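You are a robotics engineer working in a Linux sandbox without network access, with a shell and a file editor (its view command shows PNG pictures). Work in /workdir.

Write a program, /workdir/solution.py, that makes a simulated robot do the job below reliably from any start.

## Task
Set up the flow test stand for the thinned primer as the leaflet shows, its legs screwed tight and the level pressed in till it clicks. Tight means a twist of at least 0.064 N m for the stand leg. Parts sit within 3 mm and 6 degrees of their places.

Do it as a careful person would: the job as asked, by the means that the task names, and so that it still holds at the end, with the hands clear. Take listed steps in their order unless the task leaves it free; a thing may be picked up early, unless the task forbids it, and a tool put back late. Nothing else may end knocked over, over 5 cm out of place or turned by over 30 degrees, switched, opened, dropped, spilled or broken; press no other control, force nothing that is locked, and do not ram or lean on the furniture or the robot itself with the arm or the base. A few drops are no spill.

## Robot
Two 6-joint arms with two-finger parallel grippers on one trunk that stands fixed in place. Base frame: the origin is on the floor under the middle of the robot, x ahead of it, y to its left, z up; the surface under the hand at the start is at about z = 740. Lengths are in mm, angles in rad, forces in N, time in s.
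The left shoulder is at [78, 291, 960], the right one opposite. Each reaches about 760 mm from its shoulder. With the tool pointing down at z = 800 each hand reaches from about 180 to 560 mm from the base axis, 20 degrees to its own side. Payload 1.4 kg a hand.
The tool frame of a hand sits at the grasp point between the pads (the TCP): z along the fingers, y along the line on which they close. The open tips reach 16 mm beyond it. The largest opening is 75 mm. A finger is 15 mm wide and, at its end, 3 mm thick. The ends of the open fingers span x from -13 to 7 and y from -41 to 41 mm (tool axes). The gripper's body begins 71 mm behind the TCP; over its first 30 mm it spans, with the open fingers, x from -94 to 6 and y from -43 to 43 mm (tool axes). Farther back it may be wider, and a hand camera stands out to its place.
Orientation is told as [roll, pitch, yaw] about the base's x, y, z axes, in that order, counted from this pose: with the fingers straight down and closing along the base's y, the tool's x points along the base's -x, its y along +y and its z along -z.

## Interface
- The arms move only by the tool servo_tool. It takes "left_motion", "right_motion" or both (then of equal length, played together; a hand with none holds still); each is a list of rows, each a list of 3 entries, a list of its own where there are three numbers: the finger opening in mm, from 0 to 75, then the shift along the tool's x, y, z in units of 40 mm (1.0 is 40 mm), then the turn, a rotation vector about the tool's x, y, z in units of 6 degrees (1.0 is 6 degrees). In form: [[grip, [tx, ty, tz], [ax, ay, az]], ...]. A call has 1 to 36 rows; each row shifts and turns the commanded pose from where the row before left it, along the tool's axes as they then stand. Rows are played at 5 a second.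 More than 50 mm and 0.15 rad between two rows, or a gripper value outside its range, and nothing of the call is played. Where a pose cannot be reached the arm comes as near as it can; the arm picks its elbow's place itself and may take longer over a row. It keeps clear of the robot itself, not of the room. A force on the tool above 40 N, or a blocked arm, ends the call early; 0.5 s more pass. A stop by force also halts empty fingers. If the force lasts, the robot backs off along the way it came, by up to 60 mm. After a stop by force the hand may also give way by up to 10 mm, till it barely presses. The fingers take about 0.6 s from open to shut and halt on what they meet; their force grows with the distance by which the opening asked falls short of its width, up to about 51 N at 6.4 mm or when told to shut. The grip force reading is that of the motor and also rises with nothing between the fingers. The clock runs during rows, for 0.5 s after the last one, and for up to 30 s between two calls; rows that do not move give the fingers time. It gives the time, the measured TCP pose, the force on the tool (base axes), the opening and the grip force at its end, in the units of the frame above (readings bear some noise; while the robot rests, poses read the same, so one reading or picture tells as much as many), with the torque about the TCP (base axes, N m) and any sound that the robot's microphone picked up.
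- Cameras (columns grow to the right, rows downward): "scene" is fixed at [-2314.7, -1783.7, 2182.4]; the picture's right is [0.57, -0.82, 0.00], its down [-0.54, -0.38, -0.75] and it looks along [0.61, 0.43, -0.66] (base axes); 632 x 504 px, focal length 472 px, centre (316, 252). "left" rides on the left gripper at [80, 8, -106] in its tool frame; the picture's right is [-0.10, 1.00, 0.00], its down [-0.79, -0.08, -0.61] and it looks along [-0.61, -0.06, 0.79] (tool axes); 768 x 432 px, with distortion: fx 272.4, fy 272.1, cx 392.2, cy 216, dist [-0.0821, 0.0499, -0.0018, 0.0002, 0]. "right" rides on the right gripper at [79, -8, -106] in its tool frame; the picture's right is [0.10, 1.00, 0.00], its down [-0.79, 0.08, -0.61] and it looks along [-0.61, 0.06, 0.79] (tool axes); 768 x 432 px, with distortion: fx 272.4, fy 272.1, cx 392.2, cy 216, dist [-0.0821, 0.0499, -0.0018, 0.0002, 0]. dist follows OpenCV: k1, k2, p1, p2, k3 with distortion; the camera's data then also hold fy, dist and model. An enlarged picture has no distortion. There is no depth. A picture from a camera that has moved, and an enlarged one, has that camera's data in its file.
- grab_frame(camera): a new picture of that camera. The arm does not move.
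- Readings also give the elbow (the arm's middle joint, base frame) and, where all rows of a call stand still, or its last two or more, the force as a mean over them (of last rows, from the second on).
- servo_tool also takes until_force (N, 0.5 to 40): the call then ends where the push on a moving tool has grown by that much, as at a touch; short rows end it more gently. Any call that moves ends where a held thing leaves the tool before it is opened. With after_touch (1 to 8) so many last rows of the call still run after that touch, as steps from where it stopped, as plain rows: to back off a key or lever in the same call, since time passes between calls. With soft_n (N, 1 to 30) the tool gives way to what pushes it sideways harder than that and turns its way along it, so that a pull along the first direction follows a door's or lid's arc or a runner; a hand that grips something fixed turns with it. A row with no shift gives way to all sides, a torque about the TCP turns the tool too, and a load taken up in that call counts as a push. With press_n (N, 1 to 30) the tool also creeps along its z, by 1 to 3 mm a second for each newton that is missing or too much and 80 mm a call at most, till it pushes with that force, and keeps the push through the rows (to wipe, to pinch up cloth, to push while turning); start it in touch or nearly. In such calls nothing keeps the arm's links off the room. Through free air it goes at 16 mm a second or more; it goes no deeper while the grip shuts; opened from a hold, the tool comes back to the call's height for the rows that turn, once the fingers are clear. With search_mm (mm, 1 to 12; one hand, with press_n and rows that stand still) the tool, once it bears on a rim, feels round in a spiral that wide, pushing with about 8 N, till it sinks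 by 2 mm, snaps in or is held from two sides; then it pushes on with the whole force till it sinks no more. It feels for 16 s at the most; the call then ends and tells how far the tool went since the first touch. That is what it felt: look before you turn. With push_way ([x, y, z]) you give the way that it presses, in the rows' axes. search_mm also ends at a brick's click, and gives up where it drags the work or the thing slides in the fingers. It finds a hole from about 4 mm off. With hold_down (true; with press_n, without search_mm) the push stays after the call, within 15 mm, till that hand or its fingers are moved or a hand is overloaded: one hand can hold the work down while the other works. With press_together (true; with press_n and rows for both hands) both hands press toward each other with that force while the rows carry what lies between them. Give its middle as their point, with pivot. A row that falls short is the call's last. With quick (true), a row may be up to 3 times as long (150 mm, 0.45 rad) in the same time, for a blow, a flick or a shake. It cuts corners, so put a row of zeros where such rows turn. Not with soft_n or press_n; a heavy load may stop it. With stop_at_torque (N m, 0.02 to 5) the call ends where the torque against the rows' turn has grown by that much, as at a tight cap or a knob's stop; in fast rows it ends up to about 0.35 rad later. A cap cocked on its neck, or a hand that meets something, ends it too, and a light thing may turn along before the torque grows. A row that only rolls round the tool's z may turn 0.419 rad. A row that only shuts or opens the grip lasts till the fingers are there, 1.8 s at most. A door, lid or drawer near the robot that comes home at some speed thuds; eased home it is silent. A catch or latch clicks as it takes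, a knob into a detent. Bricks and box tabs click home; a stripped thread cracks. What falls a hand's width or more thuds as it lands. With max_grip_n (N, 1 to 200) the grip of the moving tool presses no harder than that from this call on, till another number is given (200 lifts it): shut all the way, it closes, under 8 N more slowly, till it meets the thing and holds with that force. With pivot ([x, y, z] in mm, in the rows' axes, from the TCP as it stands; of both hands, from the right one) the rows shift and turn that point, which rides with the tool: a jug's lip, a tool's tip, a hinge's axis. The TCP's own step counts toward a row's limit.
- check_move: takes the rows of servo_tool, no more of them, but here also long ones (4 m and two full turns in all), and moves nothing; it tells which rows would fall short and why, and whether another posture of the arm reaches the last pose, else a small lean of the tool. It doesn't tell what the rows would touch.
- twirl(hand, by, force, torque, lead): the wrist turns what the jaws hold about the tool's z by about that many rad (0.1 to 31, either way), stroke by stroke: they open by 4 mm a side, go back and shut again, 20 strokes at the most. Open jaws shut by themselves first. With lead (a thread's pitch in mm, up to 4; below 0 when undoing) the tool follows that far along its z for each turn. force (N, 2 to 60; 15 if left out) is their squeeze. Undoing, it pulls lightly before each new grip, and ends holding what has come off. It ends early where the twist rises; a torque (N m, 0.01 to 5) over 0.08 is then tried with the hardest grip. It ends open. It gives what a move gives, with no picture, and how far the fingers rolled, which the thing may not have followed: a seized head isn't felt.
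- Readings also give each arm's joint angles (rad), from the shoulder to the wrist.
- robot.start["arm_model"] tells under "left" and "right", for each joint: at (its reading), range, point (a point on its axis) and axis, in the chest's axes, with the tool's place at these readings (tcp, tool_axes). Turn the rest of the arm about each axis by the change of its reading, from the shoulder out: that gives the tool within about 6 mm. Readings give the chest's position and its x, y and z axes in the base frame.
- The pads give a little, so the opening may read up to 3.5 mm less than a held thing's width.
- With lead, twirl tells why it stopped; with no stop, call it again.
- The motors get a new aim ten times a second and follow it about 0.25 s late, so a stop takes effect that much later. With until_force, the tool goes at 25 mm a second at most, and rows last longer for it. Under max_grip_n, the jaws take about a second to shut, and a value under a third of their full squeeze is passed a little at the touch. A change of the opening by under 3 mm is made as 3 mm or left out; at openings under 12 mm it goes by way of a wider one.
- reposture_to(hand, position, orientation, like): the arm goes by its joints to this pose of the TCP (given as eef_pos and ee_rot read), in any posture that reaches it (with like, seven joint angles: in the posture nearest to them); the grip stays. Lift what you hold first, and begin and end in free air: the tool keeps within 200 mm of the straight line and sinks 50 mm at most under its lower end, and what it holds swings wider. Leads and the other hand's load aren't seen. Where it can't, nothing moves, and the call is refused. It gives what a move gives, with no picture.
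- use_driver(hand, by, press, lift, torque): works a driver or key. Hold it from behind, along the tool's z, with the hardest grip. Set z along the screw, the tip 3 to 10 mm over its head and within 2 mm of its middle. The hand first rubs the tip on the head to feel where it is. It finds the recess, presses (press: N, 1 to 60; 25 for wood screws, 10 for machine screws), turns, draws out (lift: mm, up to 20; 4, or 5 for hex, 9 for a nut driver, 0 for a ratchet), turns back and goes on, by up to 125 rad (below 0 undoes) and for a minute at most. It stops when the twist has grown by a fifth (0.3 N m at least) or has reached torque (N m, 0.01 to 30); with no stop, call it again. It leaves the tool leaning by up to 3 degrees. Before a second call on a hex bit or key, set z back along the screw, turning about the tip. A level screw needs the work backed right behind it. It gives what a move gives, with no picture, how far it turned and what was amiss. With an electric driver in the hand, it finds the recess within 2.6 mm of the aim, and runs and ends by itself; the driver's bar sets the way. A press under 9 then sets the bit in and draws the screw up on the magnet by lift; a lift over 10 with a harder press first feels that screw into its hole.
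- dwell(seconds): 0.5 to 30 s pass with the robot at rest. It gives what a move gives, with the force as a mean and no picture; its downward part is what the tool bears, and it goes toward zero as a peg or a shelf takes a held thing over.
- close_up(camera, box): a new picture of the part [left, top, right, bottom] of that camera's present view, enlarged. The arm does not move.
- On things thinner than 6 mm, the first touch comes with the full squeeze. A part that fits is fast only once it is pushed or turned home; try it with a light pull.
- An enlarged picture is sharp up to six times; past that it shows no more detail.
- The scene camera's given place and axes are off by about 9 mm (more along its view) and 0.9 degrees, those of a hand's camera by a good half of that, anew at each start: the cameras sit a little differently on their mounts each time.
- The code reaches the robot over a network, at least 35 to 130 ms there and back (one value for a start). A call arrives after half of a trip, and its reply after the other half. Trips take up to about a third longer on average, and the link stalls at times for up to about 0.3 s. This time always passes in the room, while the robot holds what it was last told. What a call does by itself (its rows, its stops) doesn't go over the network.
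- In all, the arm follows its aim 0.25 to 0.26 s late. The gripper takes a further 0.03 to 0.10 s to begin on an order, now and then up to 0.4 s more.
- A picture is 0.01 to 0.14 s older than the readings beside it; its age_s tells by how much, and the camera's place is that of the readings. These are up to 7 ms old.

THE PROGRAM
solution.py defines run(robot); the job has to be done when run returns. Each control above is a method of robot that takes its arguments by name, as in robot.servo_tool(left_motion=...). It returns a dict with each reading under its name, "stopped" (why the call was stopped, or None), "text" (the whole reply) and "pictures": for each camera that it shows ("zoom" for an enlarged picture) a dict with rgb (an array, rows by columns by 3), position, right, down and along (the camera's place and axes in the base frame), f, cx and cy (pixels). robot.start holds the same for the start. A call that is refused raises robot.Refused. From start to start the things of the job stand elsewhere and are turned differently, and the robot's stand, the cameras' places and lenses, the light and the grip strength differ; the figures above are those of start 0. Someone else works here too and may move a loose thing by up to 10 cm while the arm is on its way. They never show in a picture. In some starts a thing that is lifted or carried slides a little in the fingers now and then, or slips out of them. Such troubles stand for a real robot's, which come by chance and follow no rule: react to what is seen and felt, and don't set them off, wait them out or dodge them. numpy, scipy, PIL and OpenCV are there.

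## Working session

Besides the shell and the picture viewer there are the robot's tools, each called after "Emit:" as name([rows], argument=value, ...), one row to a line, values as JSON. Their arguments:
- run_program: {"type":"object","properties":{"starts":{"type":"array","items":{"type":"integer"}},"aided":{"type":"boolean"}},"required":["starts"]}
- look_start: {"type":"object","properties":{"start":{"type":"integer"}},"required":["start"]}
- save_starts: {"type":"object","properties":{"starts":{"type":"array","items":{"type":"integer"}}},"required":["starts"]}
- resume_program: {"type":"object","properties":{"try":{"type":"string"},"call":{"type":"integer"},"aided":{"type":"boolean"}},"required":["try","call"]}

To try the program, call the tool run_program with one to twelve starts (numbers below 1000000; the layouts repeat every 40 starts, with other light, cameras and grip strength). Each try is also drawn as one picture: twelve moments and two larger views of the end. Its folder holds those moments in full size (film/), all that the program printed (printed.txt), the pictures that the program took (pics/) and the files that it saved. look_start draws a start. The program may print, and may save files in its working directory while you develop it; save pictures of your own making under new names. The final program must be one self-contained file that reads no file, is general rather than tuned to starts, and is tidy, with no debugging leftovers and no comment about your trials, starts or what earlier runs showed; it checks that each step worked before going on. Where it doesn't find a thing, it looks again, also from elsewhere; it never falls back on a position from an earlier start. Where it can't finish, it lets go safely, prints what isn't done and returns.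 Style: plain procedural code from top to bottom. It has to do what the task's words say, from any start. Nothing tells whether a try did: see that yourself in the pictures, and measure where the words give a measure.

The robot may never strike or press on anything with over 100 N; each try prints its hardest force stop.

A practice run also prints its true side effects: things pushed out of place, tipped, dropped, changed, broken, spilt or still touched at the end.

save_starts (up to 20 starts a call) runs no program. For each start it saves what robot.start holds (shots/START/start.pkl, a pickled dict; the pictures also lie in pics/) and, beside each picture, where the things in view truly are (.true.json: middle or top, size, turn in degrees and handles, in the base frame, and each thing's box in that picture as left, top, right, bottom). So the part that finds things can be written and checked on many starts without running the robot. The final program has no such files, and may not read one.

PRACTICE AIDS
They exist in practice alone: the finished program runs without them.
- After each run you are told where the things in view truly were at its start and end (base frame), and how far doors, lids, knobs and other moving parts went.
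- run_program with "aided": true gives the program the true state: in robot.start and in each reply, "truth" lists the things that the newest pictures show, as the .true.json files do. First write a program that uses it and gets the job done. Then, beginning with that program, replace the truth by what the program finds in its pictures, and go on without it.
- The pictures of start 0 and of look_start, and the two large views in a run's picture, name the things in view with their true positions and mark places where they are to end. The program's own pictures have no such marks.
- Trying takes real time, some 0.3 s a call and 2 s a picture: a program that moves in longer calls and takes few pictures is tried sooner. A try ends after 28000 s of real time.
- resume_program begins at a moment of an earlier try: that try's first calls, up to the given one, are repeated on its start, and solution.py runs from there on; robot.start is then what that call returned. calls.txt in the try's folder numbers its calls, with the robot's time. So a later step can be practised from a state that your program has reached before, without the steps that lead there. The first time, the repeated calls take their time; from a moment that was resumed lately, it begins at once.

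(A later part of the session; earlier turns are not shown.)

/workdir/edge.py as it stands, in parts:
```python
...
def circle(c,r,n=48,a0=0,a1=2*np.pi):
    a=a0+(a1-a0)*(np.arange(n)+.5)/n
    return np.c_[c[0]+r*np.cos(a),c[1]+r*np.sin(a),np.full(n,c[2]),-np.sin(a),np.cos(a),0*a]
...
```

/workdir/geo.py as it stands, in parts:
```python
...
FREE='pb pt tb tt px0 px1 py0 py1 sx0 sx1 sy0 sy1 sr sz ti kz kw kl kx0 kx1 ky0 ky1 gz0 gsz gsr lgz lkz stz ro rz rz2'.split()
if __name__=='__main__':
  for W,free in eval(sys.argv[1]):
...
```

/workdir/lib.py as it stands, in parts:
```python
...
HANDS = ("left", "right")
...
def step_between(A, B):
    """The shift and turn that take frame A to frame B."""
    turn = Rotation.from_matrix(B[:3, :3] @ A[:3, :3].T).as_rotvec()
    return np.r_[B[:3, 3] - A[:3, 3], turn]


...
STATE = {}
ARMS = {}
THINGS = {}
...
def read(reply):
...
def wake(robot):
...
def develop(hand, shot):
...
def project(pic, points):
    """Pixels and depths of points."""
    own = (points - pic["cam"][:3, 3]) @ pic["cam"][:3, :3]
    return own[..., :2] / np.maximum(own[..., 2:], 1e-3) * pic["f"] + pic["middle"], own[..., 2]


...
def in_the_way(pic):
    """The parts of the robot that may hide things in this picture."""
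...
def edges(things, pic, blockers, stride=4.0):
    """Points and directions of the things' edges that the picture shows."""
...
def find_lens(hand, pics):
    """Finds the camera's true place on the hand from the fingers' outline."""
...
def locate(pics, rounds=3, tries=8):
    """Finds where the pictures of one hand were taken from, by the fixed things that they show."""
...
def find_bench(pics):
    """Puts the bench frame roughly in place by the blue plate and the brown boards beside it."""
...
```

Emit:
run_program(starts=[12,13,14,15,16,17,18,19,44,48,54,57])

```text
start 12: the program ran to its end; ended at 15 s after 18 calls; force stops 0; side effects: none; picture: runs/011_start12/film.png
truly, at the start (base frame, mm): catch beaker middle [418.0, 49.0, 770.0], turned 51.0 degrees; cup ring middle [540.0, 190.0, 763.0], turned -90.0 degrees; flow cup middle [598.0, -177.0, 773.0], turned 12.0 degrees; paint sieve middle [452.0, -180.0, 757.0], turned 79.0 degrees; stopwatch middle [352.0, -142.0, 749.0], turned 166.0 degrees; stand leg middle [380.0, 240.0, 808.0], turned -90.0 degrees; stand leg middle [380.0, 190.0, 808.0], turned -90.0 degrees; stand leg middle [380.0, 140.0, 808.0], turned -90.0 degrees; bubble level middle [437.0, -340.0, 750.0], turned -177.0 degrees; nozzle seal middle [375.0, -460.0, 757.0], turned -90.0 degrees; air cap middle [450.0, -455.0, 767.0], turned -90.0 degrees; valve stem middle [375.0, -530.0, 773.0], turned -90.0 degrees; air filter middle [535.0, -475.0, 767.0], turned -90.0 degrees; air baffle middle [450.0, -525.0, 752.0], turned -90.0 degrees; valve spring middle [375.0, -595.0, 764.0], turned -90.0 degrees
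truly, at the end (base frame, mm): catch beaker middle [418.0, 49.0, 770.0], turned 51.0 degrees; cup ring middle [540.0, 190.0, 763.0], turned -90.0 degrees; flow cup middle [598.0, -177.0, 773.0], turned 12.0 degrees; paint sieve middle [452.0, -180.0, 757.0], turned 79.0 degrees; stopwatch middle [352.0, -142.0, 749.0], turned 166.0 degrees; stand leg middle [380.0, 240.0, 808.0], turned -90.0 degrees; stand leg middle [380.0, 190.0, 808.0], turned -90.0 degrees; stand leg middle [380.0, 140.0, 808.0], turned -90.0 degrees; bubble level middle [437.0, -340.0, 750.0], turned -177.0 degrees; air cap middle [450.0, -455.0, 767.0], turned -90.0 degrees; nozzle seal middle [375.0, -460.0, 757.0], turned -90.0 degrees; air filter middle [535.0, -475.0, 767.0], turned -90.0 degrees; valve stem middle [375.0, -530.0, 773.0], turned -90.0 degrees; air baffle middle [450.0, -525.0, 752.0], turned -90.0 degrees; filter cover middle [610.0, -500.0, 756.0], turned -90.0 degrees; ring nut middle [535.0, -570.0, 760.0], turned -90.0 degrees

start 13: the program ran to its end; ended at 16 s after 18 calls; force stops 0; side effects: none; picture: runs/011_start13/film.png
truly, at the start (base frame, mm): catch beaker middle [347.0, 371.0, 770.0], turned -156.0 degrees; cup ring middle [540.0, 240.0, 763.0], turned -90.0 degrees; flow cup middle [392.0, -54.0, 773.0], turned 77.0 degrees; paint sieve middle [425.0, -259.0, 754.0], turned -56.0 degrees; stopwatch middle [622.0, -289.0, 749.0], turned -52.0 degrees; stand leg middle [380.0, 290.0, 808.0], turned -90.0 degrees; stand leg middle [380.0, 240.0, 808.0], turned -90.0 degrees; stand leg middle [380.0, 190.0, 808.0], turned -90.0 degrees; valve stem middle [375.0, -480.0, 773.0], turned -90.0 degrees; nozzle seal middle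 [375.0, -410.0, 757.0], turned -90.0 degrees; valve spring middle [375.0, -545.0, 764.0], turned -90.0 degrees; air cap middle [450.0, -405.0, 767.0], turned -90.0 degrees; air baffle middle [450.0, -475.0, 752.0], turned -90.0 degrees; paint nozzle middle [450.0, -545.0, 767.0], turned -90.0 degrees; air filter middle [535.0, -425.0, 767.0], turned -90.0 degrees; ring nut middle [535.0, -520.0, 760.0], turned -90.0 degrees
truly, at the end (base frame, mm): catch beaker middle [347.0, 371.0, 770.0], turned -156.0 degrees; cup ring middle [540.0, 240.0, 763.0], turned -90.0 degrees; flow cup middle [392.0, -54.0, 773.0], turned 77.0 degrees; paint sieve middle [425.0, -259.0, 754.0], turned -56.0 degrees; stopwatch middle [622.0, -289.0, 749.0], turned -52.0 degrees; stand leg middle [380.0, 290.0, 808.0], turned -90.0 degrees; stand leg middle [380.0, 240.0, 808.0], turned -90.0 degrees; stand leg middle [380.0, 190.0, 808.0], turned -90.0 degrees; bubble level middle [716.0, -203.0, 750.0], turned 118.0 degrees; air cap middle [450.0, -405.0, 767.0], turned -90.0 degrees; nozzle seal middle [375.0, -410.0, 757.0], turned -90.0 degrees; air filter middle [535.0, -425.0, 767.0], turned -90.0 degrees; valve stem middle [375.0, -480.0, 773.0], turned -90.0 degrees; air baffle middle [450.0, -475.0, 752.0], turned -90.0 degrees; filter cover middle [610.0, -450.0, 756.0], turned -90.0 degrees; ring nut middle [535.0, -520.0, 760.0], turned -90.0 degrees

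start 14: the program ran to its end; ended at 14 s after 18 calls; force stops 0; side effects: none; picture: runs/011_start14/film.png
truly, at the start (base frame, mm): catch beaker middle [330.0, 92.0, 770.0], turned -157.0 degrees; cup ring middle [490.0, 240.0, 763.0], turned -90.0 degrees; flow cup middle [495.0, -290.0, 766.0], turned 179.0 degrees; paint sieve middle [397.0, -310.0, 754.0], turned -29.0 degrees; stopwatch middle [355.0, -74.0, 749.0], turned 83.0 degrees; stand leg middle [330.0, 290.0, 808.0], turned -90.0 degrees; stand leg middle [330.0, 240.0, 808.0], turned -90.0 degrees; stand leg middle [330.0, 190.0, 808.0], turned -90.0 degrees; bubble level middle [602.0, 100.0, 750.0], turned 124.0 degrees; nozzle seal middle [325.0, -410.0, 757.0], turned -90.0 degrees; air cap middle [400.0, -405.0, 767.0], turned -90.0 degrees
truly, at the end (base frame, mm): catch beaker middle [330.0, 92.0, 770.0], turned -157.0 degrees; cup ring middle [490.0, 240.0, 763.0], turned -90.0 degrees; flow cup middle [495.0, -290.0, 766.0], turned 179.0 degrees; paint sieve middle [397.0, -310.0, 754.0], turned -29.0 degrees; stopwatch middle [355.0, -74.0, 749.0], turned 83.0 degrees; stand leg middle [330.0, 290.0, 808.0], turned -90.0 degrees; stand leg middle [330.0, 240.0, 808.0], turned -90.0 degrees; stand leg middle [330.0, 190.0, 808.0], turned -90.0 degrees; bubble level middle [602.0, 100.0, 750.0], turned 124.0 degrees; air cap middle [400.0, -405.0, 767.0], turned -90.0 degrees; air filter middle [485.0, -425.0, 767.0], turned -90.0 degrees; nozzle seal middle [325.0, -410.0, 757.0], turned -90.0 degrees; air baffle middle [400.0, -475.0, 752.0], turned -90.0 degrees; filter cover middle [560.0, -450.0, 756.0], turned -90.0 degrees; valve stem middle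 [325.0, -480.0, 773.0], turned -90.0 degrees; ring nut middle [485.0, -520.0, 760.0], turned -90.0 degrees

start 15: the program ran to its end; ended at 14 s after 18 calls; force stops 0; side effects: none; picture: runs/011_start15/film.png
truly, at the start (base frame, mm): catch beaker middle [400.0, 5.0, 770.0], turned 0.0 degrees; cup ring middle [540.0, 190.0, 763.0], turned -90.0 degrees; flow cup middle [359.0, -131.0, 773.0], turned -163.0 degrees; paint sieve middle [469.0, -345.0, 754.0], turned 44.0 degrees; stopwatch middle [373.0, -361.0, 749.0], turned -27.0 degrees; stand leg middle [380.0, 240.0, 808.0], turned -90.0 degrees; stand leg middle [380.0, 190.0, 808.0], turned -90.0 degrees; stand leg middle [380.0, 140.0, 808.0], turned -90.0 degrees; bubble level middle [640.0, -84.0, 750.0], turned 23.0 degrees; nozzle seal middle [375.0, -460.0, 757.0], turned -90.0 degrees; air cap middle [450.0, -455.0, 767.0], turned -90.0 degrees; valve stem middle [375.0, -530.0, 773.0], turned -90.0 degrees; air filter middle [535.0, -475.0, 767.0], turned -90.0 degrees; air baffle middle [450.0, -525.0, 752.0], turned -90.0 degrees; valve spring middle [375.0, -595.0, 764.0], turned -90.0 degrees; paint nozzle middle [450.0, -595.0, 767.0], turned -90.0 degrees
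truly, at the end (base frame, mm): catch beaker middle [400.0, 5.0, 770.0], turned 0.0 degrees; cup ring middle [540.0, 190.0, 763.0], turned -90.0 degrees; flow cup middle [359.0, -131.0, 773.0], turned -163.0 degrees; paint sieve middle [469.0, -345.0, 754.0], turned 44.0 degrees; stopwatch middle [373.0, -361.0, 749.0], turned -27.0 degrees; stand leg middle [380.0, 240.0, 808.0], turned -90.0 degrees; stand leg middle [380.0, 190.0, 808.0], turned -90.0 degrees; stand leg middle [380.0, 140.0, 808.0], turned -90.0 degrees; bubble level middle [640.0, -84.0, 750.0], turned 23.0 degrees; air cap middle [450.0, -455.0, 767.0], turned -90.0 degrees; nozzle seal middle [375.0, -460.0, 757.0], turned -90.0 degrees; air filter middle [535.0, -475.0, 767.0], turned -90.0 degrees; valve stem middle [375.0, -530.0, 773.0], turned -90.0 degrees; air baffle middle [450.0, -525.0, 752.0], turned -90.0 degrees; filter cover middle [610.0, -500.0, 756.0], turned -90.0 degrees; ring nut middle [535.0, -570.0, 760.0], turned -90.0 degrees

start 16: the program ran to its end; ended at 15 s after 18 calls; force stops 0; side effects: none; picture: runs/011_start16/film.png
truly, at the start (base frame, mm): catch beaker middle [479.0, 120.0, 770.0], turned -38.0 degrees; cup ring middle [590.0, 340.0, 763.0], turned -90.0 degrees; flow cup middle [544.0, -31.0, 767.0], turned 105.0 degrees; paint sieve middle [544.0, -199.0, 754.0], turned 166.0 degrees; stopwatch middle [440.0, 15.0, 749.0], turned 3.0 degrees; stand leg middle [430.0, 390.0, 808.0], turned -90.0 degrees; stand leg middle [430.0, 340.0, 808.0], turned -90.0 degrees; stand leg middle [430.0, 290.0, 808.0], turned -90.0 degrees; bubble level middle [366.0, -145.0, 750.0], turned -176.0 degrees; nozzle seal middle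 [425.0, -310.0, 757.0], turned -90.0 degrees; air cap middle [500.0, -305.0, 767.0], turned -90.0 degrees; valve stem middle [425.0, -380.0, 773.0], turned -90.0 degrees; air baffle middle [500.0, -375.0, 752.0], turned -90.0 degrees; air filter middle [585.0, -325.0, 767.0], turned -90.0 degrees; valve spring middle [425.0, -445.0, 764.0], turned -90.0 degrees; paint nozzle middle [500.0, -445.0, 767.0], turned -90.0 degrees
truly, at the end (base frame, mm): catch beaker middle [479.0, 120.0, 770.0], turned -38.0 degrees; cup ring middle [590.0, 340.0, 763.0], turned -90.0 degrees; flow cup middle [544.0, -31.0, 767.0], turned 105.0 degrees; paint sieve middle [544.0, -199.0, 754.0], turned 166.0 degrees; stopwatch middle [440.0, 15.0, 749.0], turned 3.0 degrees; stand leg middle [430.0, 390.0, 808.0], turned -90.0 degrees; stand leg middle [430.0, 340.0, 808.0], turned -90.0 degrees; stand leg middle [430.0, 290.0, 808.0], turned -90.0 degrees; bubble level middle [366.0, -145.0, 750.0], turned -176.0 degrees; air cap middle [500.0, -305.0, 767.0], turned -90.0 degrees; valve stem middle [425.0, -380.0, 773.0], turned -90.0 degrees; nozzle seal middle [425.0, -310.0, 757.0], turned -90.0 degrees; air baffle middle [500.0, -375.0, 752.0], turned -90.0 degrees; air filter middle [585.0, -325.0, 767.0], turned -90.0 degrees; valve spring middle [425.0, -445.0, 764.0], turned -90.0 degrees; paint nozzle middle [500.0, -445.0, 767.0], turned -90.0 degrees

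start 17: the program ran to its end; ended at 14 s after 18 calls; force stops 0; side effects: none; picture: runs/011_start17/film.png
truly, at the start (base frame, mm): catch beaker middle [427.0, 18.0, 770.0], turned 69.0 degrees; cup ring middle [590.0, 190.0, 763.0], turned -90.0 degrees; flow cup middle [687.0, -1.0, 766.0], turned 143.0 degrees; paint sieve middle [364.0, -313.0, 754.0], turned 128.0 degrees; stopwatch middle [444.0, -117.0, 749.0], turned 96.0 degrees; stand leg middle [430.0, 240.0, 808.0], turned -90.0 degrees; stand leg middle [430.0, 190.0, 808.0], turned -90.0 degrees; stand leg middle [430.0, 140.0, 808.0], turned -90.0 degrees; bubble level middle [527.0, -158.0, 750.0], turned -90.0 degrees; nozzle seal middle [425.0, -460.0, 757.0], turned -90.0 degrees; air cap middle [500.0, -455.0, 767.0], turned -90.0 degrees
truly, at the end (base frame, mm): catch beaker middle [427.0, 18.0, 770.0], turned 69.0 degrees; cup ring middle [590.0, 190.0, 763.0], turned -90.0 degrees; flow cup middle [687.0, -1.0, 766.0], turned 143.0 degrees; paint sieve middle [364.0, -313.0, 754.0], turned 128.0 degrees; stopwatch middle [444.0, -117.0, 749.0], turned 96.0 degrees; stand leg middle [430.0, 240.0, 808.0], turned -90.0 degrees; stand leg middle [430.0, 190.0, 808.0], turned -90.0 degrees; stand leg middle [430.0, 140.0, 808.0], turned -90.0 degrees; bubble level middle [527.0, -158.0, 750.0], turned -90.0 degrees; air cap middle [500.0, -455.0, 767.0], turned -90.0 degrees; nozzle seal middle [425.0, -460.0, 757.0], turned -90.0 degrees; valve stem middle [425.0, -530.0, 773.0], turned -90.0 degrees; air filter middle [585.0, -475.0, 767.0], turned -90.0 degrees; air baffle middle [500.0, -525.0, 752.0], turned -90.0 degrees; valve spring middle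 [425.0, -595.0, 764.0], turned -90.0 degrees; filter cover middle [660.0, -500.0, 756.0], turned -90.0 degrees

start 18: the program ran to its end; ended at 15 s after 18 calls; force stops 0; side effects: none; picture: runs/011_start18/film.png
truly, at the start (base frame, mm): catch beaker middle [308.0, 205.0, 770.0], turned 7.0 degrees; cup ring middle [490.0, 340.0, 763.0], turned -90.0 degrees; flow cup middle [598.0, 29.0, 766.0], turned -76.0 degrees; paint sieve middle [427.0, -194.0, 754.0], turned 178.0 degrees; stopwatch middle [331.0, 110.0, 749.0], turned 133.0 degrees; stand leg middle [330.0, 390.0, 808.0], turned -90.0 degrees; stand leg middle [330.0, 340.0, 808.0], turned -90.0 degrees; stand leg middle [330.0, 290.0, 808.0], turned -90.0 degrees; bubble level middle [368.0, 203.0, 750.0], turned 33.0 degrees; nozzle seal middle [325.0, -310.0, 757.0], turned -90.0 degrees; air cap middle [400.0, -305.0, 767.0], turned -90.0 degrees; valve stem middle [325.0, -380.0, 773.0], turned -90.0 degrees; air filter middle [485.0, -325.0, 767.0], turned -90.0 degrees; air baffle middle [400.0, -375.0, 752.0], turned -90.0 degrees
truly, at the end (base frame, mm): catch beaker middle [308.0, 205.0, 770.0], turned 7.0 degrees; cup ring middle [490.0, 340.0, 763.0], turned -90.0 degrees; flow cup middle [598.0, 29.0, 766.0], turned -76.0 degrees; paint sieve middle [427.0, -194.0, 754.0], turned 178.0 degrees; stopwatch middle [331.0, 110.0, 749.0], turned 133.0 degrees; stand leg middle [330.0, 390.0, 808.0], turned -90.0 degrees; stand leg middle [330.0, 340.0, 808.0], turned -90.0 degrees; stand leg middle [330.0, 290.0, 808.0], turned -90.0 degrees; bubble level middle [368.0, 203.0, 750.0], turned 33.0 degrees; air cap middle [400.0, -305.0, 767.0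], turned -90.0 degrees; air filter middle [485.0, -325.0, 767.0], turned -90.0 degrees; air baffle middle [400.0, -375.0, 752.0], turned -90.0 degrees; valve stem middle [325.0, -380.0, 773.0], turned -90.0 degrees; nozzle seal middle [325.0, -310.0, 757.0], turned -90.0 degrees; ring nut middle [485.0, -420.0, 760.0], turned -90.0 degrees; filter cover middle [560.0, -350.0, 756.0], turned -90.0 degrees

start 19: the program ran to its end; ended at 15 s after 18 calls; force stops 0; side effects: none; picture: runs/011_start19/film.png
truly, at the start (base frame, mm): catch beaker middle [429.0, 63.0, 770.0], turned 16.0 degrees; cup ring middle [590.0, 240.0, 763.0], turned -90.0 degrees; flow cup middle [402.0, -45.0, 773.0], turned 64.0 degrees; paint sieve middle [631.0, -298.0, 754.0], turned -20.0 degrees; stopwatch middle [409.0, -307.0, 749.0], turned -65.0 degrees; stand leg middle [430.0, 290.0, 808.0], turned -90.0 degrees; stand leg middle [430.0, 240.0, 808.0], turned -90.0 degrees; stand leg middle [430.0, 190.0, 808.0], turned -90.0 degrees; bubble level middle [703.0, 23.0, 750.0], turned -169.0 degrees; nozzle seal middle [425.0, -410.0, 757.0], turned -90.0 degrees; air cap middle [500.0, -405.0, 767.0], turned -90.0 degrees; valve stem middle [425.0, -480.0, 773.0], turned -90.0 degrees
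truly, at the end (base frame, mm): catch beaker middle [429.0, 63.0, 770.0], turned 16.0 degrees; cup ring middle [590.0, 240.0, 763.0], turned -90.0 degrees; flow cup middle [402.0, -45.0, 773.0], turned 64.0 degrees; paint sieve middle [631.0, -298.0, 754.0], turned -20.0 degrees; stopwatch middle [409.0, -307.0, 749.0], turned -65.0 degrees; stand leg middle [430.0, 290.0, 808.0], turned -90.0 degrees; stand leg middle [430.0, 240.0, 808.0], turned -90.0 degrees; stand leg middle [430.0, 190.0, 808.0], turned -90.0 degrees; bubble level middle [703.0, 23.0, 750.0], turned -169.0 degrees; air cap middle [500.0, -405.0, 767.0], turned -90.0 degrees; nozzle seal middle [425.0, -410.0, 757.0], turned -90.0 degrees; valve stem middle [425.0, -480.0, 773.0], turned -90.0 degrees; air filter middle [585.0, -425.0, 767.0], turned -90.0 degrees; air baffle middle [500.0, -475.0, 752.0], turned -90.0 degrees; valve spring middle [425.0, -545.0, 764.0], turned -90.0 degrees; paint nozzle middle [500.0, -545.0, 767.0], turned -90.0 degrees

start 44: the program ran to its end; ended at 14 s after 18 calls; force stops 0; side effects: none; picture: runs/011_start44/film.png
truly, at the start (base frame, mm): catch beaker middle [376.0, 54.0, 770.0], turned -168.0 degrees; cup ring middle [590.0, 190.0, 763.0], turned -90.0 degrees; flow cup middle [503.0, -125.0, 773.0], turned 0.0 degrees; paint sieve middle [482.0, 35.0, 754.0], turned -5.0 degrees; stopwatch middle [414.0, -149.0, 749.0], turned -75.0 degrees; stand leg middle [430.0, 240.0, 808.0], turned -90.0 degrees; stand leg middle [430.0, 190.0, 808.0], turned -90.0 degrees; stand leg middle [430.0, 140.0, 808.0], turned -90.0 degrees; bubble level middle [510.0, -238.0, 757.0], turned 121.0 degrees; nozzle seal middle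 [425.0, -460.0, 757.0], turned -90.0 degrees; air cap middle [500.0, -455.0, 767.0], turned -90.0 degrees
truly, at the end (base frame, mm): catch beaker middle [376.0, 54.0, 770.0], turned -168.0 degrees; cup ring middle [590.0, 190.0, 763.0], turned -90.0 degrees; flow cup middle [503.0, -125.0, 773.0], turned 0.0 degrees; paint sieve middle [482.0, 35.0, 754.0], turned -5.0 degrees; stopwatch middle [414.0, -149.0, 749.0], turned -75.0 degrees; stand leg middle [430.0, 240.0, 808.0], turned -90.0 degrees; stand leg middle [430.0, 190.0, 808.0], turned -90.0 degrees; stand leg middle [430.0, 140.0, 808.0], turned -90.0 degrees; bubble level middle [510.0, -238.0, 757.0], turned 121.0 degrees; air cap middle [500.0, -455.0, 767.0], turned -90.0 degrees; nozzle seal middle [425.0, -460.0, 757.0], turned -90.0 degrees; valve stem middle [425.0, -530.0, 773.0], turned -90.0 degrees; air filter middle [585.0, -475.0, 767.0], turned -90.0 degrees; air baffle middle [500.0, -525.0, 752.0], turned -90.0 degrees; valve spring middle [425.0, -595.0, 764.0], turned -90.0 degrees; filter cover middle [660.0, -500.0, 756.0], turned -90.0 degrees

start 48: the program ran to its end; ended at 15 s after 18 calls; force stops 0; side effects: none; picture: runs/011_start48/film.png
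truly, at the start (base frame, mm): catch beaker middle [351.0, 127.0, 770.0], turned 111.0 degrees; cup ring middle [540.0, 290.0, 763.0], turned -90.0 degrees; flow cup middle [351.0, -228.0, 766.0], turned 134.0 degrees; paint sieve middle [473.0, -250.0, 754.0], turned -107.0 degrees; stopwatch middle [399.0, 38.0, 749.0], turned 176.0 degrees; stand leg middle [380.0, 340.0, 808.0], turned -90.0 degrees; stand leg middle [380.0, 290.0, 808.0], turned -90.0 degrees; stand leg middle [380.0, 240.0, 808.0], turned -90.0 degrees; bubble level middle [361.0, -36.0, 750.0], turned -27.0 degrees; nozzle seal middle [375.0, -360.0, 757.0], turned -90.0 degrees; air cap middle [450.0, -355.0, 767.0], turned -90.0 degrees; valve stem middle [375.0, -430.0, 773.0], turned -90.0 degrees; air filter middle [535.0, -375.0, 767.0], turned -90.0 degrees; air baffle middle [450.0, -425.0, 752.0], turned -90.0 degrees
truly, at the end (base frame, mm): catch beaker middle [351.0, 127.0, 770.0], turned 111.0 degrees; cup ring middle [540.0, 290.0, 763.0], turned -90.0 degrees; flow cup middle [351.0, -228.0, 766.0], turned 134.0 degrees; paint sieve middle [473.0, -250.0, 754.0], turned -107.0 degrees; stopwatch middle [399.0, 38.0, 749.0], turned 176.0 degrees; stand leg middle [380.0, 340.0, 808.0], turned -90.0 degrees; stand leg middle [380.0, 290.0, 808.0], turned -90.0 degrees; stand leg middle [380.0, 240.0, 808.0], turned -90.0 degrees; bubble level middle [361.0, -36.0, 750.0], turned -27.0 degrees; air cap middle [450.0, -355.0, 767.0], turned -90.0 degrees; nozzle seal middle [375.0, -360.0, 757.0], turned -90.0 degrees; air filter middle [535.0, -375.0, 767.0], turned -90.0 degrees; valve stem middle [375.0, -430.0, 773.0], turned -90.0 degrees; air baffle middle [450.0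, -425.0, 752.0], turned -90.0 degrees; ring nut middle [535.0, -470.0, 760.0], turned -90.0 degrees; paint nozzle middle [450.0, -495.0, 767.0], turned -90.0 degrees

start 54: the program ran to its end; ended at 15 s after 18 calls; force stops 0; side effects: none; picture: runs/011_start54/film.png
truly, at the start (base frame, mm): catch beaker middle [330.0, 92.0, 770.0], turned -157.0 degrees; cup ring middle [490.0, 240.0, 763.0], turned -90.0 degrees; flow cup middle [495.0, -290.0, 766.0], turned 179.0 degrees; paint sieve middle [397.0, -309.0, 754.0], turned -29.0 degrees; stopwatch middle [355.0, -74.0, 749.0], turned 83.0 degrees; stand leg middle [330.0, 290.0, 808.0], turned -90.0 degrees; stand leg middle [330.0, 240.0, 808.0], turned -90.0 degrees; stand leg middle [330.0, 190.0, 808.0], turned -90.0 degrees; bubble level middle [602.0, 100.0, 750.0], turned 124.0 degrees; air cap middle [400.0, -405.0, 767.0], turned -90.0 degrees; nozzle seal middle [325.0, -410.0, 757.0], turned -90.0 degrees; air filter middle [485.0, -425.0, 767.0], turned -90.0 degrees; valve stem middle [325.0, -480.0, 773.0], turned -90.0 degrees; leaflet middle [746.0, -65.0, 873.0], turned -82.0 degrees; air baffle middle [400.0, -475.0, 752.0], turned -90.0 degrees
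truly, at the end (base frame, mm): catch beaker middle [330.0, 92.0, 770.0], turned -157.0 degrees; cup ring middle [490.0, 240.0, 763.0], turned -90.0 degrees; flow cup middle [495.0, -290.0, 766.0], turned 179.0 degrees; paint sieve middle [397.0, -309.0, 754.0], turned -29.0 degrees; stopwatch middle [355.0, -74.0, 749.0], turned 83.0 degrees; stand leg middle [330.0, 290.0, 808.0], turned -90.0 degrees; stand leg middle [330.0, 240.0, 808.0], turned -90.0 degrees; stand leg middle [330.0, 190.0, 808.0], turned -90.0 degrees; bubble level middle [602.0, 100.0, 750.0], turned 124.0 degrees; air cap middle [400.0, -405.0, 767.0], turned -90.0 degrees; air filter middle [485.0, -425.0, 767.0], turned -90.0 degrees; nozzle seal middle [325.0, -410.0, 757.0], turned -90.0 degrees; air baffle middle [400.0, -475.0, 752.0], turned -90.0 degrees; filter cover middle [560.0, -450.0, 756.0], turned -90.0 degrees; valve stem middle [325.0, -480.0, 773.0], turned -90.0 degrees; ring nut middle [485.0, -520.0, 760.0], turned -90.0 degrees

start 57: the program ran to its end; ended at 15 s after 18 calls; force stops 0; side effects: none; picture: runs/011_start57/film.png
truly, at the start (base frame, mm): catch beaker middle [427.0, 18.0, 770.0], turned 69.0 degrees; cup ring middle [590.0, 190.0, 763.0], turned -90.0 degrees; flow cup middle [687.0, -1.0, 766.0], turned 143.0 degrees; paint sieve middle [364.0, -313.0, 754.0], turned 128.0 degrees; stopwatch middle [444.0, -117.0, 749.0], turned 96.0 degrees; stand leg middle [430.0, 240.0, 808.0], turned -90.0 degrees; stand leg middle [430.0, 190.0, 808.0], turned -90.0 degrees; stand leg middle [430.0, 140.0, 808.0], turned -90.0 degrees; bubble level middle [527.0, -158.0, 750.0], turned -90.0 degrees
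truly, at the end (base frame, mm): catch beaker middle [427.0, 18.0, 770.0], turned 69.0 degrees; cup ring middle [590.0, 190.0, 763.0], turned -90.0 degrees; flow cup middle [687.0, -1.0, 766.0], turned 143.0 degrees; paint sieve middle [364.0, -313.0, 754.0], turned 128.0 degrees; stopwatch middle [444.0, -117.0, 749.0], turned 96.0 degrees; stand leg middle [430.0, 240.0, 808.0], turned -90.0 degrees; stand leg middle [430.0, 190.0, 808.0], turned -90.0 degrees; stand leg middle [430.0, 140.0, 808.0], turned -90.0 degrees; bubble level middle [527.0, -158.0, 750.0], turned -90.0 degrees; air cap middle [500.0, -455.0, 767.0], turned -90.0 degrees; nozzle seal middle [425.0, -460.0, 757.0], turned -90.0 degrees; valve stem middle [425.0, -530.0, 773.0], turned -90.0 degrees; air filter middle [585.0, -475.0, 767.0], turned -90.0 degrees; air baffle middle [500.0, -525.0, 752.0], turned -90.0 degrees; valve spring middle [425.0, -595.0, 764.0], turned -90.0 degrees; filter cover middle [660.0, -500.0, 756.0], turned -90.0 degrees
```

```bash
cd /workdir; ls runs; cat runs/01*/printed.txt
```

```text
002_start1
003_start0
004_start0
005_start0
006_start0
007_start0
008_start0
009_start0
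010_start0
010_start1
010_start10
010_start11
010_start2
010_start3
010_start4
010_start5
010_start6
010_start7
010_start8
010_start9
011_start12
011_start13
011_start14
011_start15
011_start16
011_start17
011_start18
011_start19
011_start44
011_start48
011_start54
011_start57
```

```bash
cd /workdir; cat > off.py <<'E'
import sys,pickle,time,glob,json,os
import lib; from lib import *
np.set_printoptions(precision=2,suppress=True,linewidth=220)
def load(s):
    d=pickle.load(open(glob.glob('runs/01[01]_start%d/log.pkl'%s)[0],'rb')); return d
class R: pass
def begin(d):
    R.start=d['start']; wake(R)
def at(l):
    read(l['reply'])
    for h in HANDS: ARMS[h]['aim']=l['aims'][h]
    return develop(l['hand'],l['shot'])
def overlay(pic,things,sc=1,col=(0,255,0),im=None,block=None,gamma=.7):
    a=cv2.resize((255*(pic['rgb']/255)**gamma).astype(np.uint8),None,fx=sc,fy=sc,interpolation=cv2.INTER_CUBIC) if im is None else im
    E=edges(things,pic,(list(THINGS.values())+in_the_way(pic)+things) if block is None else block,3.0)
    for u in project(pic,E[:,:3])[0]: cv2.circle(a,tuple(np.round(((u+.5)*sc-.5)*16).astype(int)),9,col,-1,cv2.LINE_AA,4)
    return a
def save(ims,cols=2,name='v/a.png',flip=True):
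    h=max(a.shape[0] for a in ims); w=max(a.shape[1] for a in ims)
    ims=[np.pad(a[::-1,::-1] if flip else a,((0,h-a.shape[0]),(0,w-a.shape[1]),(0,0))) for a in ims]
    while len(ims)%cols: ims.append(np.zeros_like(ims[0]))
    cv2.imwrite(name,np.vstack([np.hstack(ims[i:i+cols]) for i in range(0,len(ims),cols)])[:,:,::-1])
STARTS=list(range(20))+[44,48,54,57]
def survey(s,verbose=True):
    d=load(s); begin(d); L=d['log']; t=time.time(); out=[]
    for l in L[:2]:
        p=at(l); l0=ARMS[l['hand']]['lens'].copy(); out.append(find_lens(l['hand'],[p]))
    pics=[at(l) for l in L[2:4]]; ok=find_bench(pics); b0=inv(STATE['base'])[:3,3]; pics=[]
    for i,l in enumerate(L[2:]):
        p=at(l); out.append(locate([p],*((5,40) if i<2 else (3,8)))); pics.append(p)
    if verbose: print(s,ok,np.array(out),b0,inv(STATE['base'])[:3,3],np.degrees(step_between(np.eye(4),STATE['base'])[3:]),'faint %.2f'%pics[0]['faint'],'%.1fs'%(time.time()-t))
    return pics
if __name__=='__main__':
    for s in STARTS:
        pics=survey(s); pickle.dump((pics,{k:v for k,v in STATE.items() if k!='robot'},ARMS,THINGS),open('/tmp/sv%d.pkl'%s,'wb'))
E
python3 off.py
```

```text
0 True [0.87 0.87 0.63 0.56 0.62 0.55 0.61 0.51 0.61 0.54 0.53 0.57] [484.  -4. 740.] [477.87   4.69 743.53] [-0.06 -0.16 -0.59] faint 0.16 1.8s
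1 True [0.85 0.89 0.54 0.58 0.54 0.6  0.5  0.56 0.56 0.57 0.51 0.56] [516.  52. 740.] [539.01  44.62 741.74] [-0.02 -0.11  0.58] faint 0.18 1.8s
2 True [0.85 0.87 0.54 0.59 0.59 0.6  0.54 0.58 0.56 0.58 0.52 0.58] [556.   4. 740.] [588.73  -9.89 741.99] [ 0.01 -0.18  1.33] faint 0.21 1.8s
3 True [0.85 0.85 0.61 0.51 0.62 0.48 0.59 0.48 0.64 0.49 0.61 0.48] [540. 100. 740.] [525.95 104.77 741.46] [-0.08 -0.21 -0.24] faint 0.17 1.9s
4 True [0.87 0.86 0.55 0.46 0.57 0.5  0.53 0.46 0.53 0.48 0.48 0.47] [588. -20. 740.] [583.33  14.05 744.49] [-0.02 -0.11 -1.37] faint 0.17 1.8s
5 True [0.84 0.87 0.49 0.6  0.49 0.6  0.46 0.55 0.48 0.58 0.42 0.6 ] [492.  36. 740.] [473.13  47.63 744.27] [ 0.01 -0.15  0.29] faint 0.18 1.8s
6 True [0.86 0.87 0.55 0.51 0.51 0.48 0.51 0.44 0.58 0.47 0.51 0.43] [484. 100. 740.] [470.16 114.24 743.05] [-0.1  -0.17 -1.44] faint 0.16 1.7s
7 True [0.84 0.88 0.5  0.58 0.49 0.61 0.46 0.59 0.5  0.63 0.44 0.61] [532.   4. 740.] [524.91  -7.46 743.46] [ 0.   -0.12  1.1 ] faint 0.21 1.8s
8 True [0.88 0.83 0.56 0.57 0.58 0.55 0.53 0.53 0.58 0.53 0.54 0.53] [540.  92. 740.] [523.94  93.89 742.49] [ 0.01 -0.17  0.59] faint 0.17 1.8s
9 True [0.86 0.89 0.52 0.64 0.5  0.6  0.47 0.66 0.54 0.6  0.51 0.7 ] [508. 148. 740.] [470.18 155.67 743.19] [-0.01 -0.24 -1.09] faint 0.17 1.7s
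10 True [0.85 0.86 0.57 0.53 0.57 0.52 0.55 0.5  0.6  0.5  0.54 0.49] [492.  84. 740.] [479.24 112.28 741.21] [-0.02 -0.19 -1.71] faint 0.20 1.7s
11 True [0.89 0.87 0.59 0.57 0.56 0.58 0.58 0.54 0.69 0.54 0.62 0.63] [420.  92. 740.] [436.86 102.53 741.58] [-0.01 -0.17 -0.24] faint 0.16 1.6s
12 True [0.83 0.86 0.44 0.54 0.43 0.56 0.42 0.54 0.44 0.57 0.39 0.55] [524.  12. 740.] [535.66   0.94 742.21] [-0.01 -0.19 -0.31] faint 0.21 1.7s
13 True [0.85 0.84 0.54 0.57 0.55 0.59 0.52 0.51 0.54 0.56 0.48 0.52] [540.  68. 740.] [529.99  34.48 741.68] [-0.06 -0.2   1.88] faint 0.17 1.7s
14 True [0.87 0.89 0.55 0.57 0.54 0.57 0.51 0.54 0.54 0.55 0.48 0.55] [492.  52. 740.] [476.53  49.25 744.52] [ 0.02 -0.09  0.04] faint 0.18 1.7s
15 True [0.84 0.9  0.57 0.63 0.58 0.66 0.53 0.64 0.56 0.66 0.49 0.64] [540.  20. 740.] [527.7  -14.23 743.24] [-0.01 -0.18  1.6 ] faint 0.18 1.6s
16 True [0.87 0.9  0.48 0.56 0.48 0.51 0.47 0.54 0.48 0.54 0.44 0.52] [572. 140. 740.] [587.01 148.23 739.66] [ 0.04 -0.2   0.22] faint 0.18 1.6s
17 True [0.75 0.8  0.54 0.46 0.56 0.51 0.52 0.46 0.54 0.49 0.49 0.47] [588. -12. 740.] [577.42   5.71 744.39] [-0.04 -0.16 -0.44] faint 0.23 1.7s
18 True [0.86 0.86 0.62 0.51 0.63 0.47 0.62 0.49 0.69 0.47 0.62 0.48] [476. 140. 740.] [479.9  150.13 741.15] [-0.01 -0.23  0.11] faint 0.21 1.6s
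19 True [0.83 0.87 0.49 0.6  0.53 0.67 0.48 0.57 0.48 0.61 0.45 0.61] [580.  60. 740.] [577.66  40.35 743.35] [-0.02 -0.08  0.97] faint 0.19 1.7s
44 True [0.86 0.82 0.6  0.47 0.63 0.51 0.59 0.44 0.58 0.49 0.53 0.47] [588. -12. 740.] [582.63  13.36 744.32] [-0.02 -0.1  -1.3 ] faint 0.20 1.7s
48 True [0.87 0.83 0.58 0.55 0.6  0.53 0.57 0.52 0.59 0.53 0.58 0.53] [548.  92. 740.] [523.67  94.68 742.43] [ 0.   -0.16  0.53] faint 0.22 1.7s
54 True [0.88 0.86 0.59 0.55 0.58 0.56 0.55 0.53 0.6  0.51 0.54 0.52] [492.  52. 740.] [477.58  48.45 742.8 ] [ 0.02 -0.07  0.02] faint 0.18 1.6s
57 True [0.87 0.88 0.59 0.59 0.63 0.66 0.58 0.57 0.57 0.61 0.53 0.6 ] [588. -12. 740.] [578.06   5.87 744.  ] [-0.05 -0.15 -0.61] faint 0.18 1.6s
```

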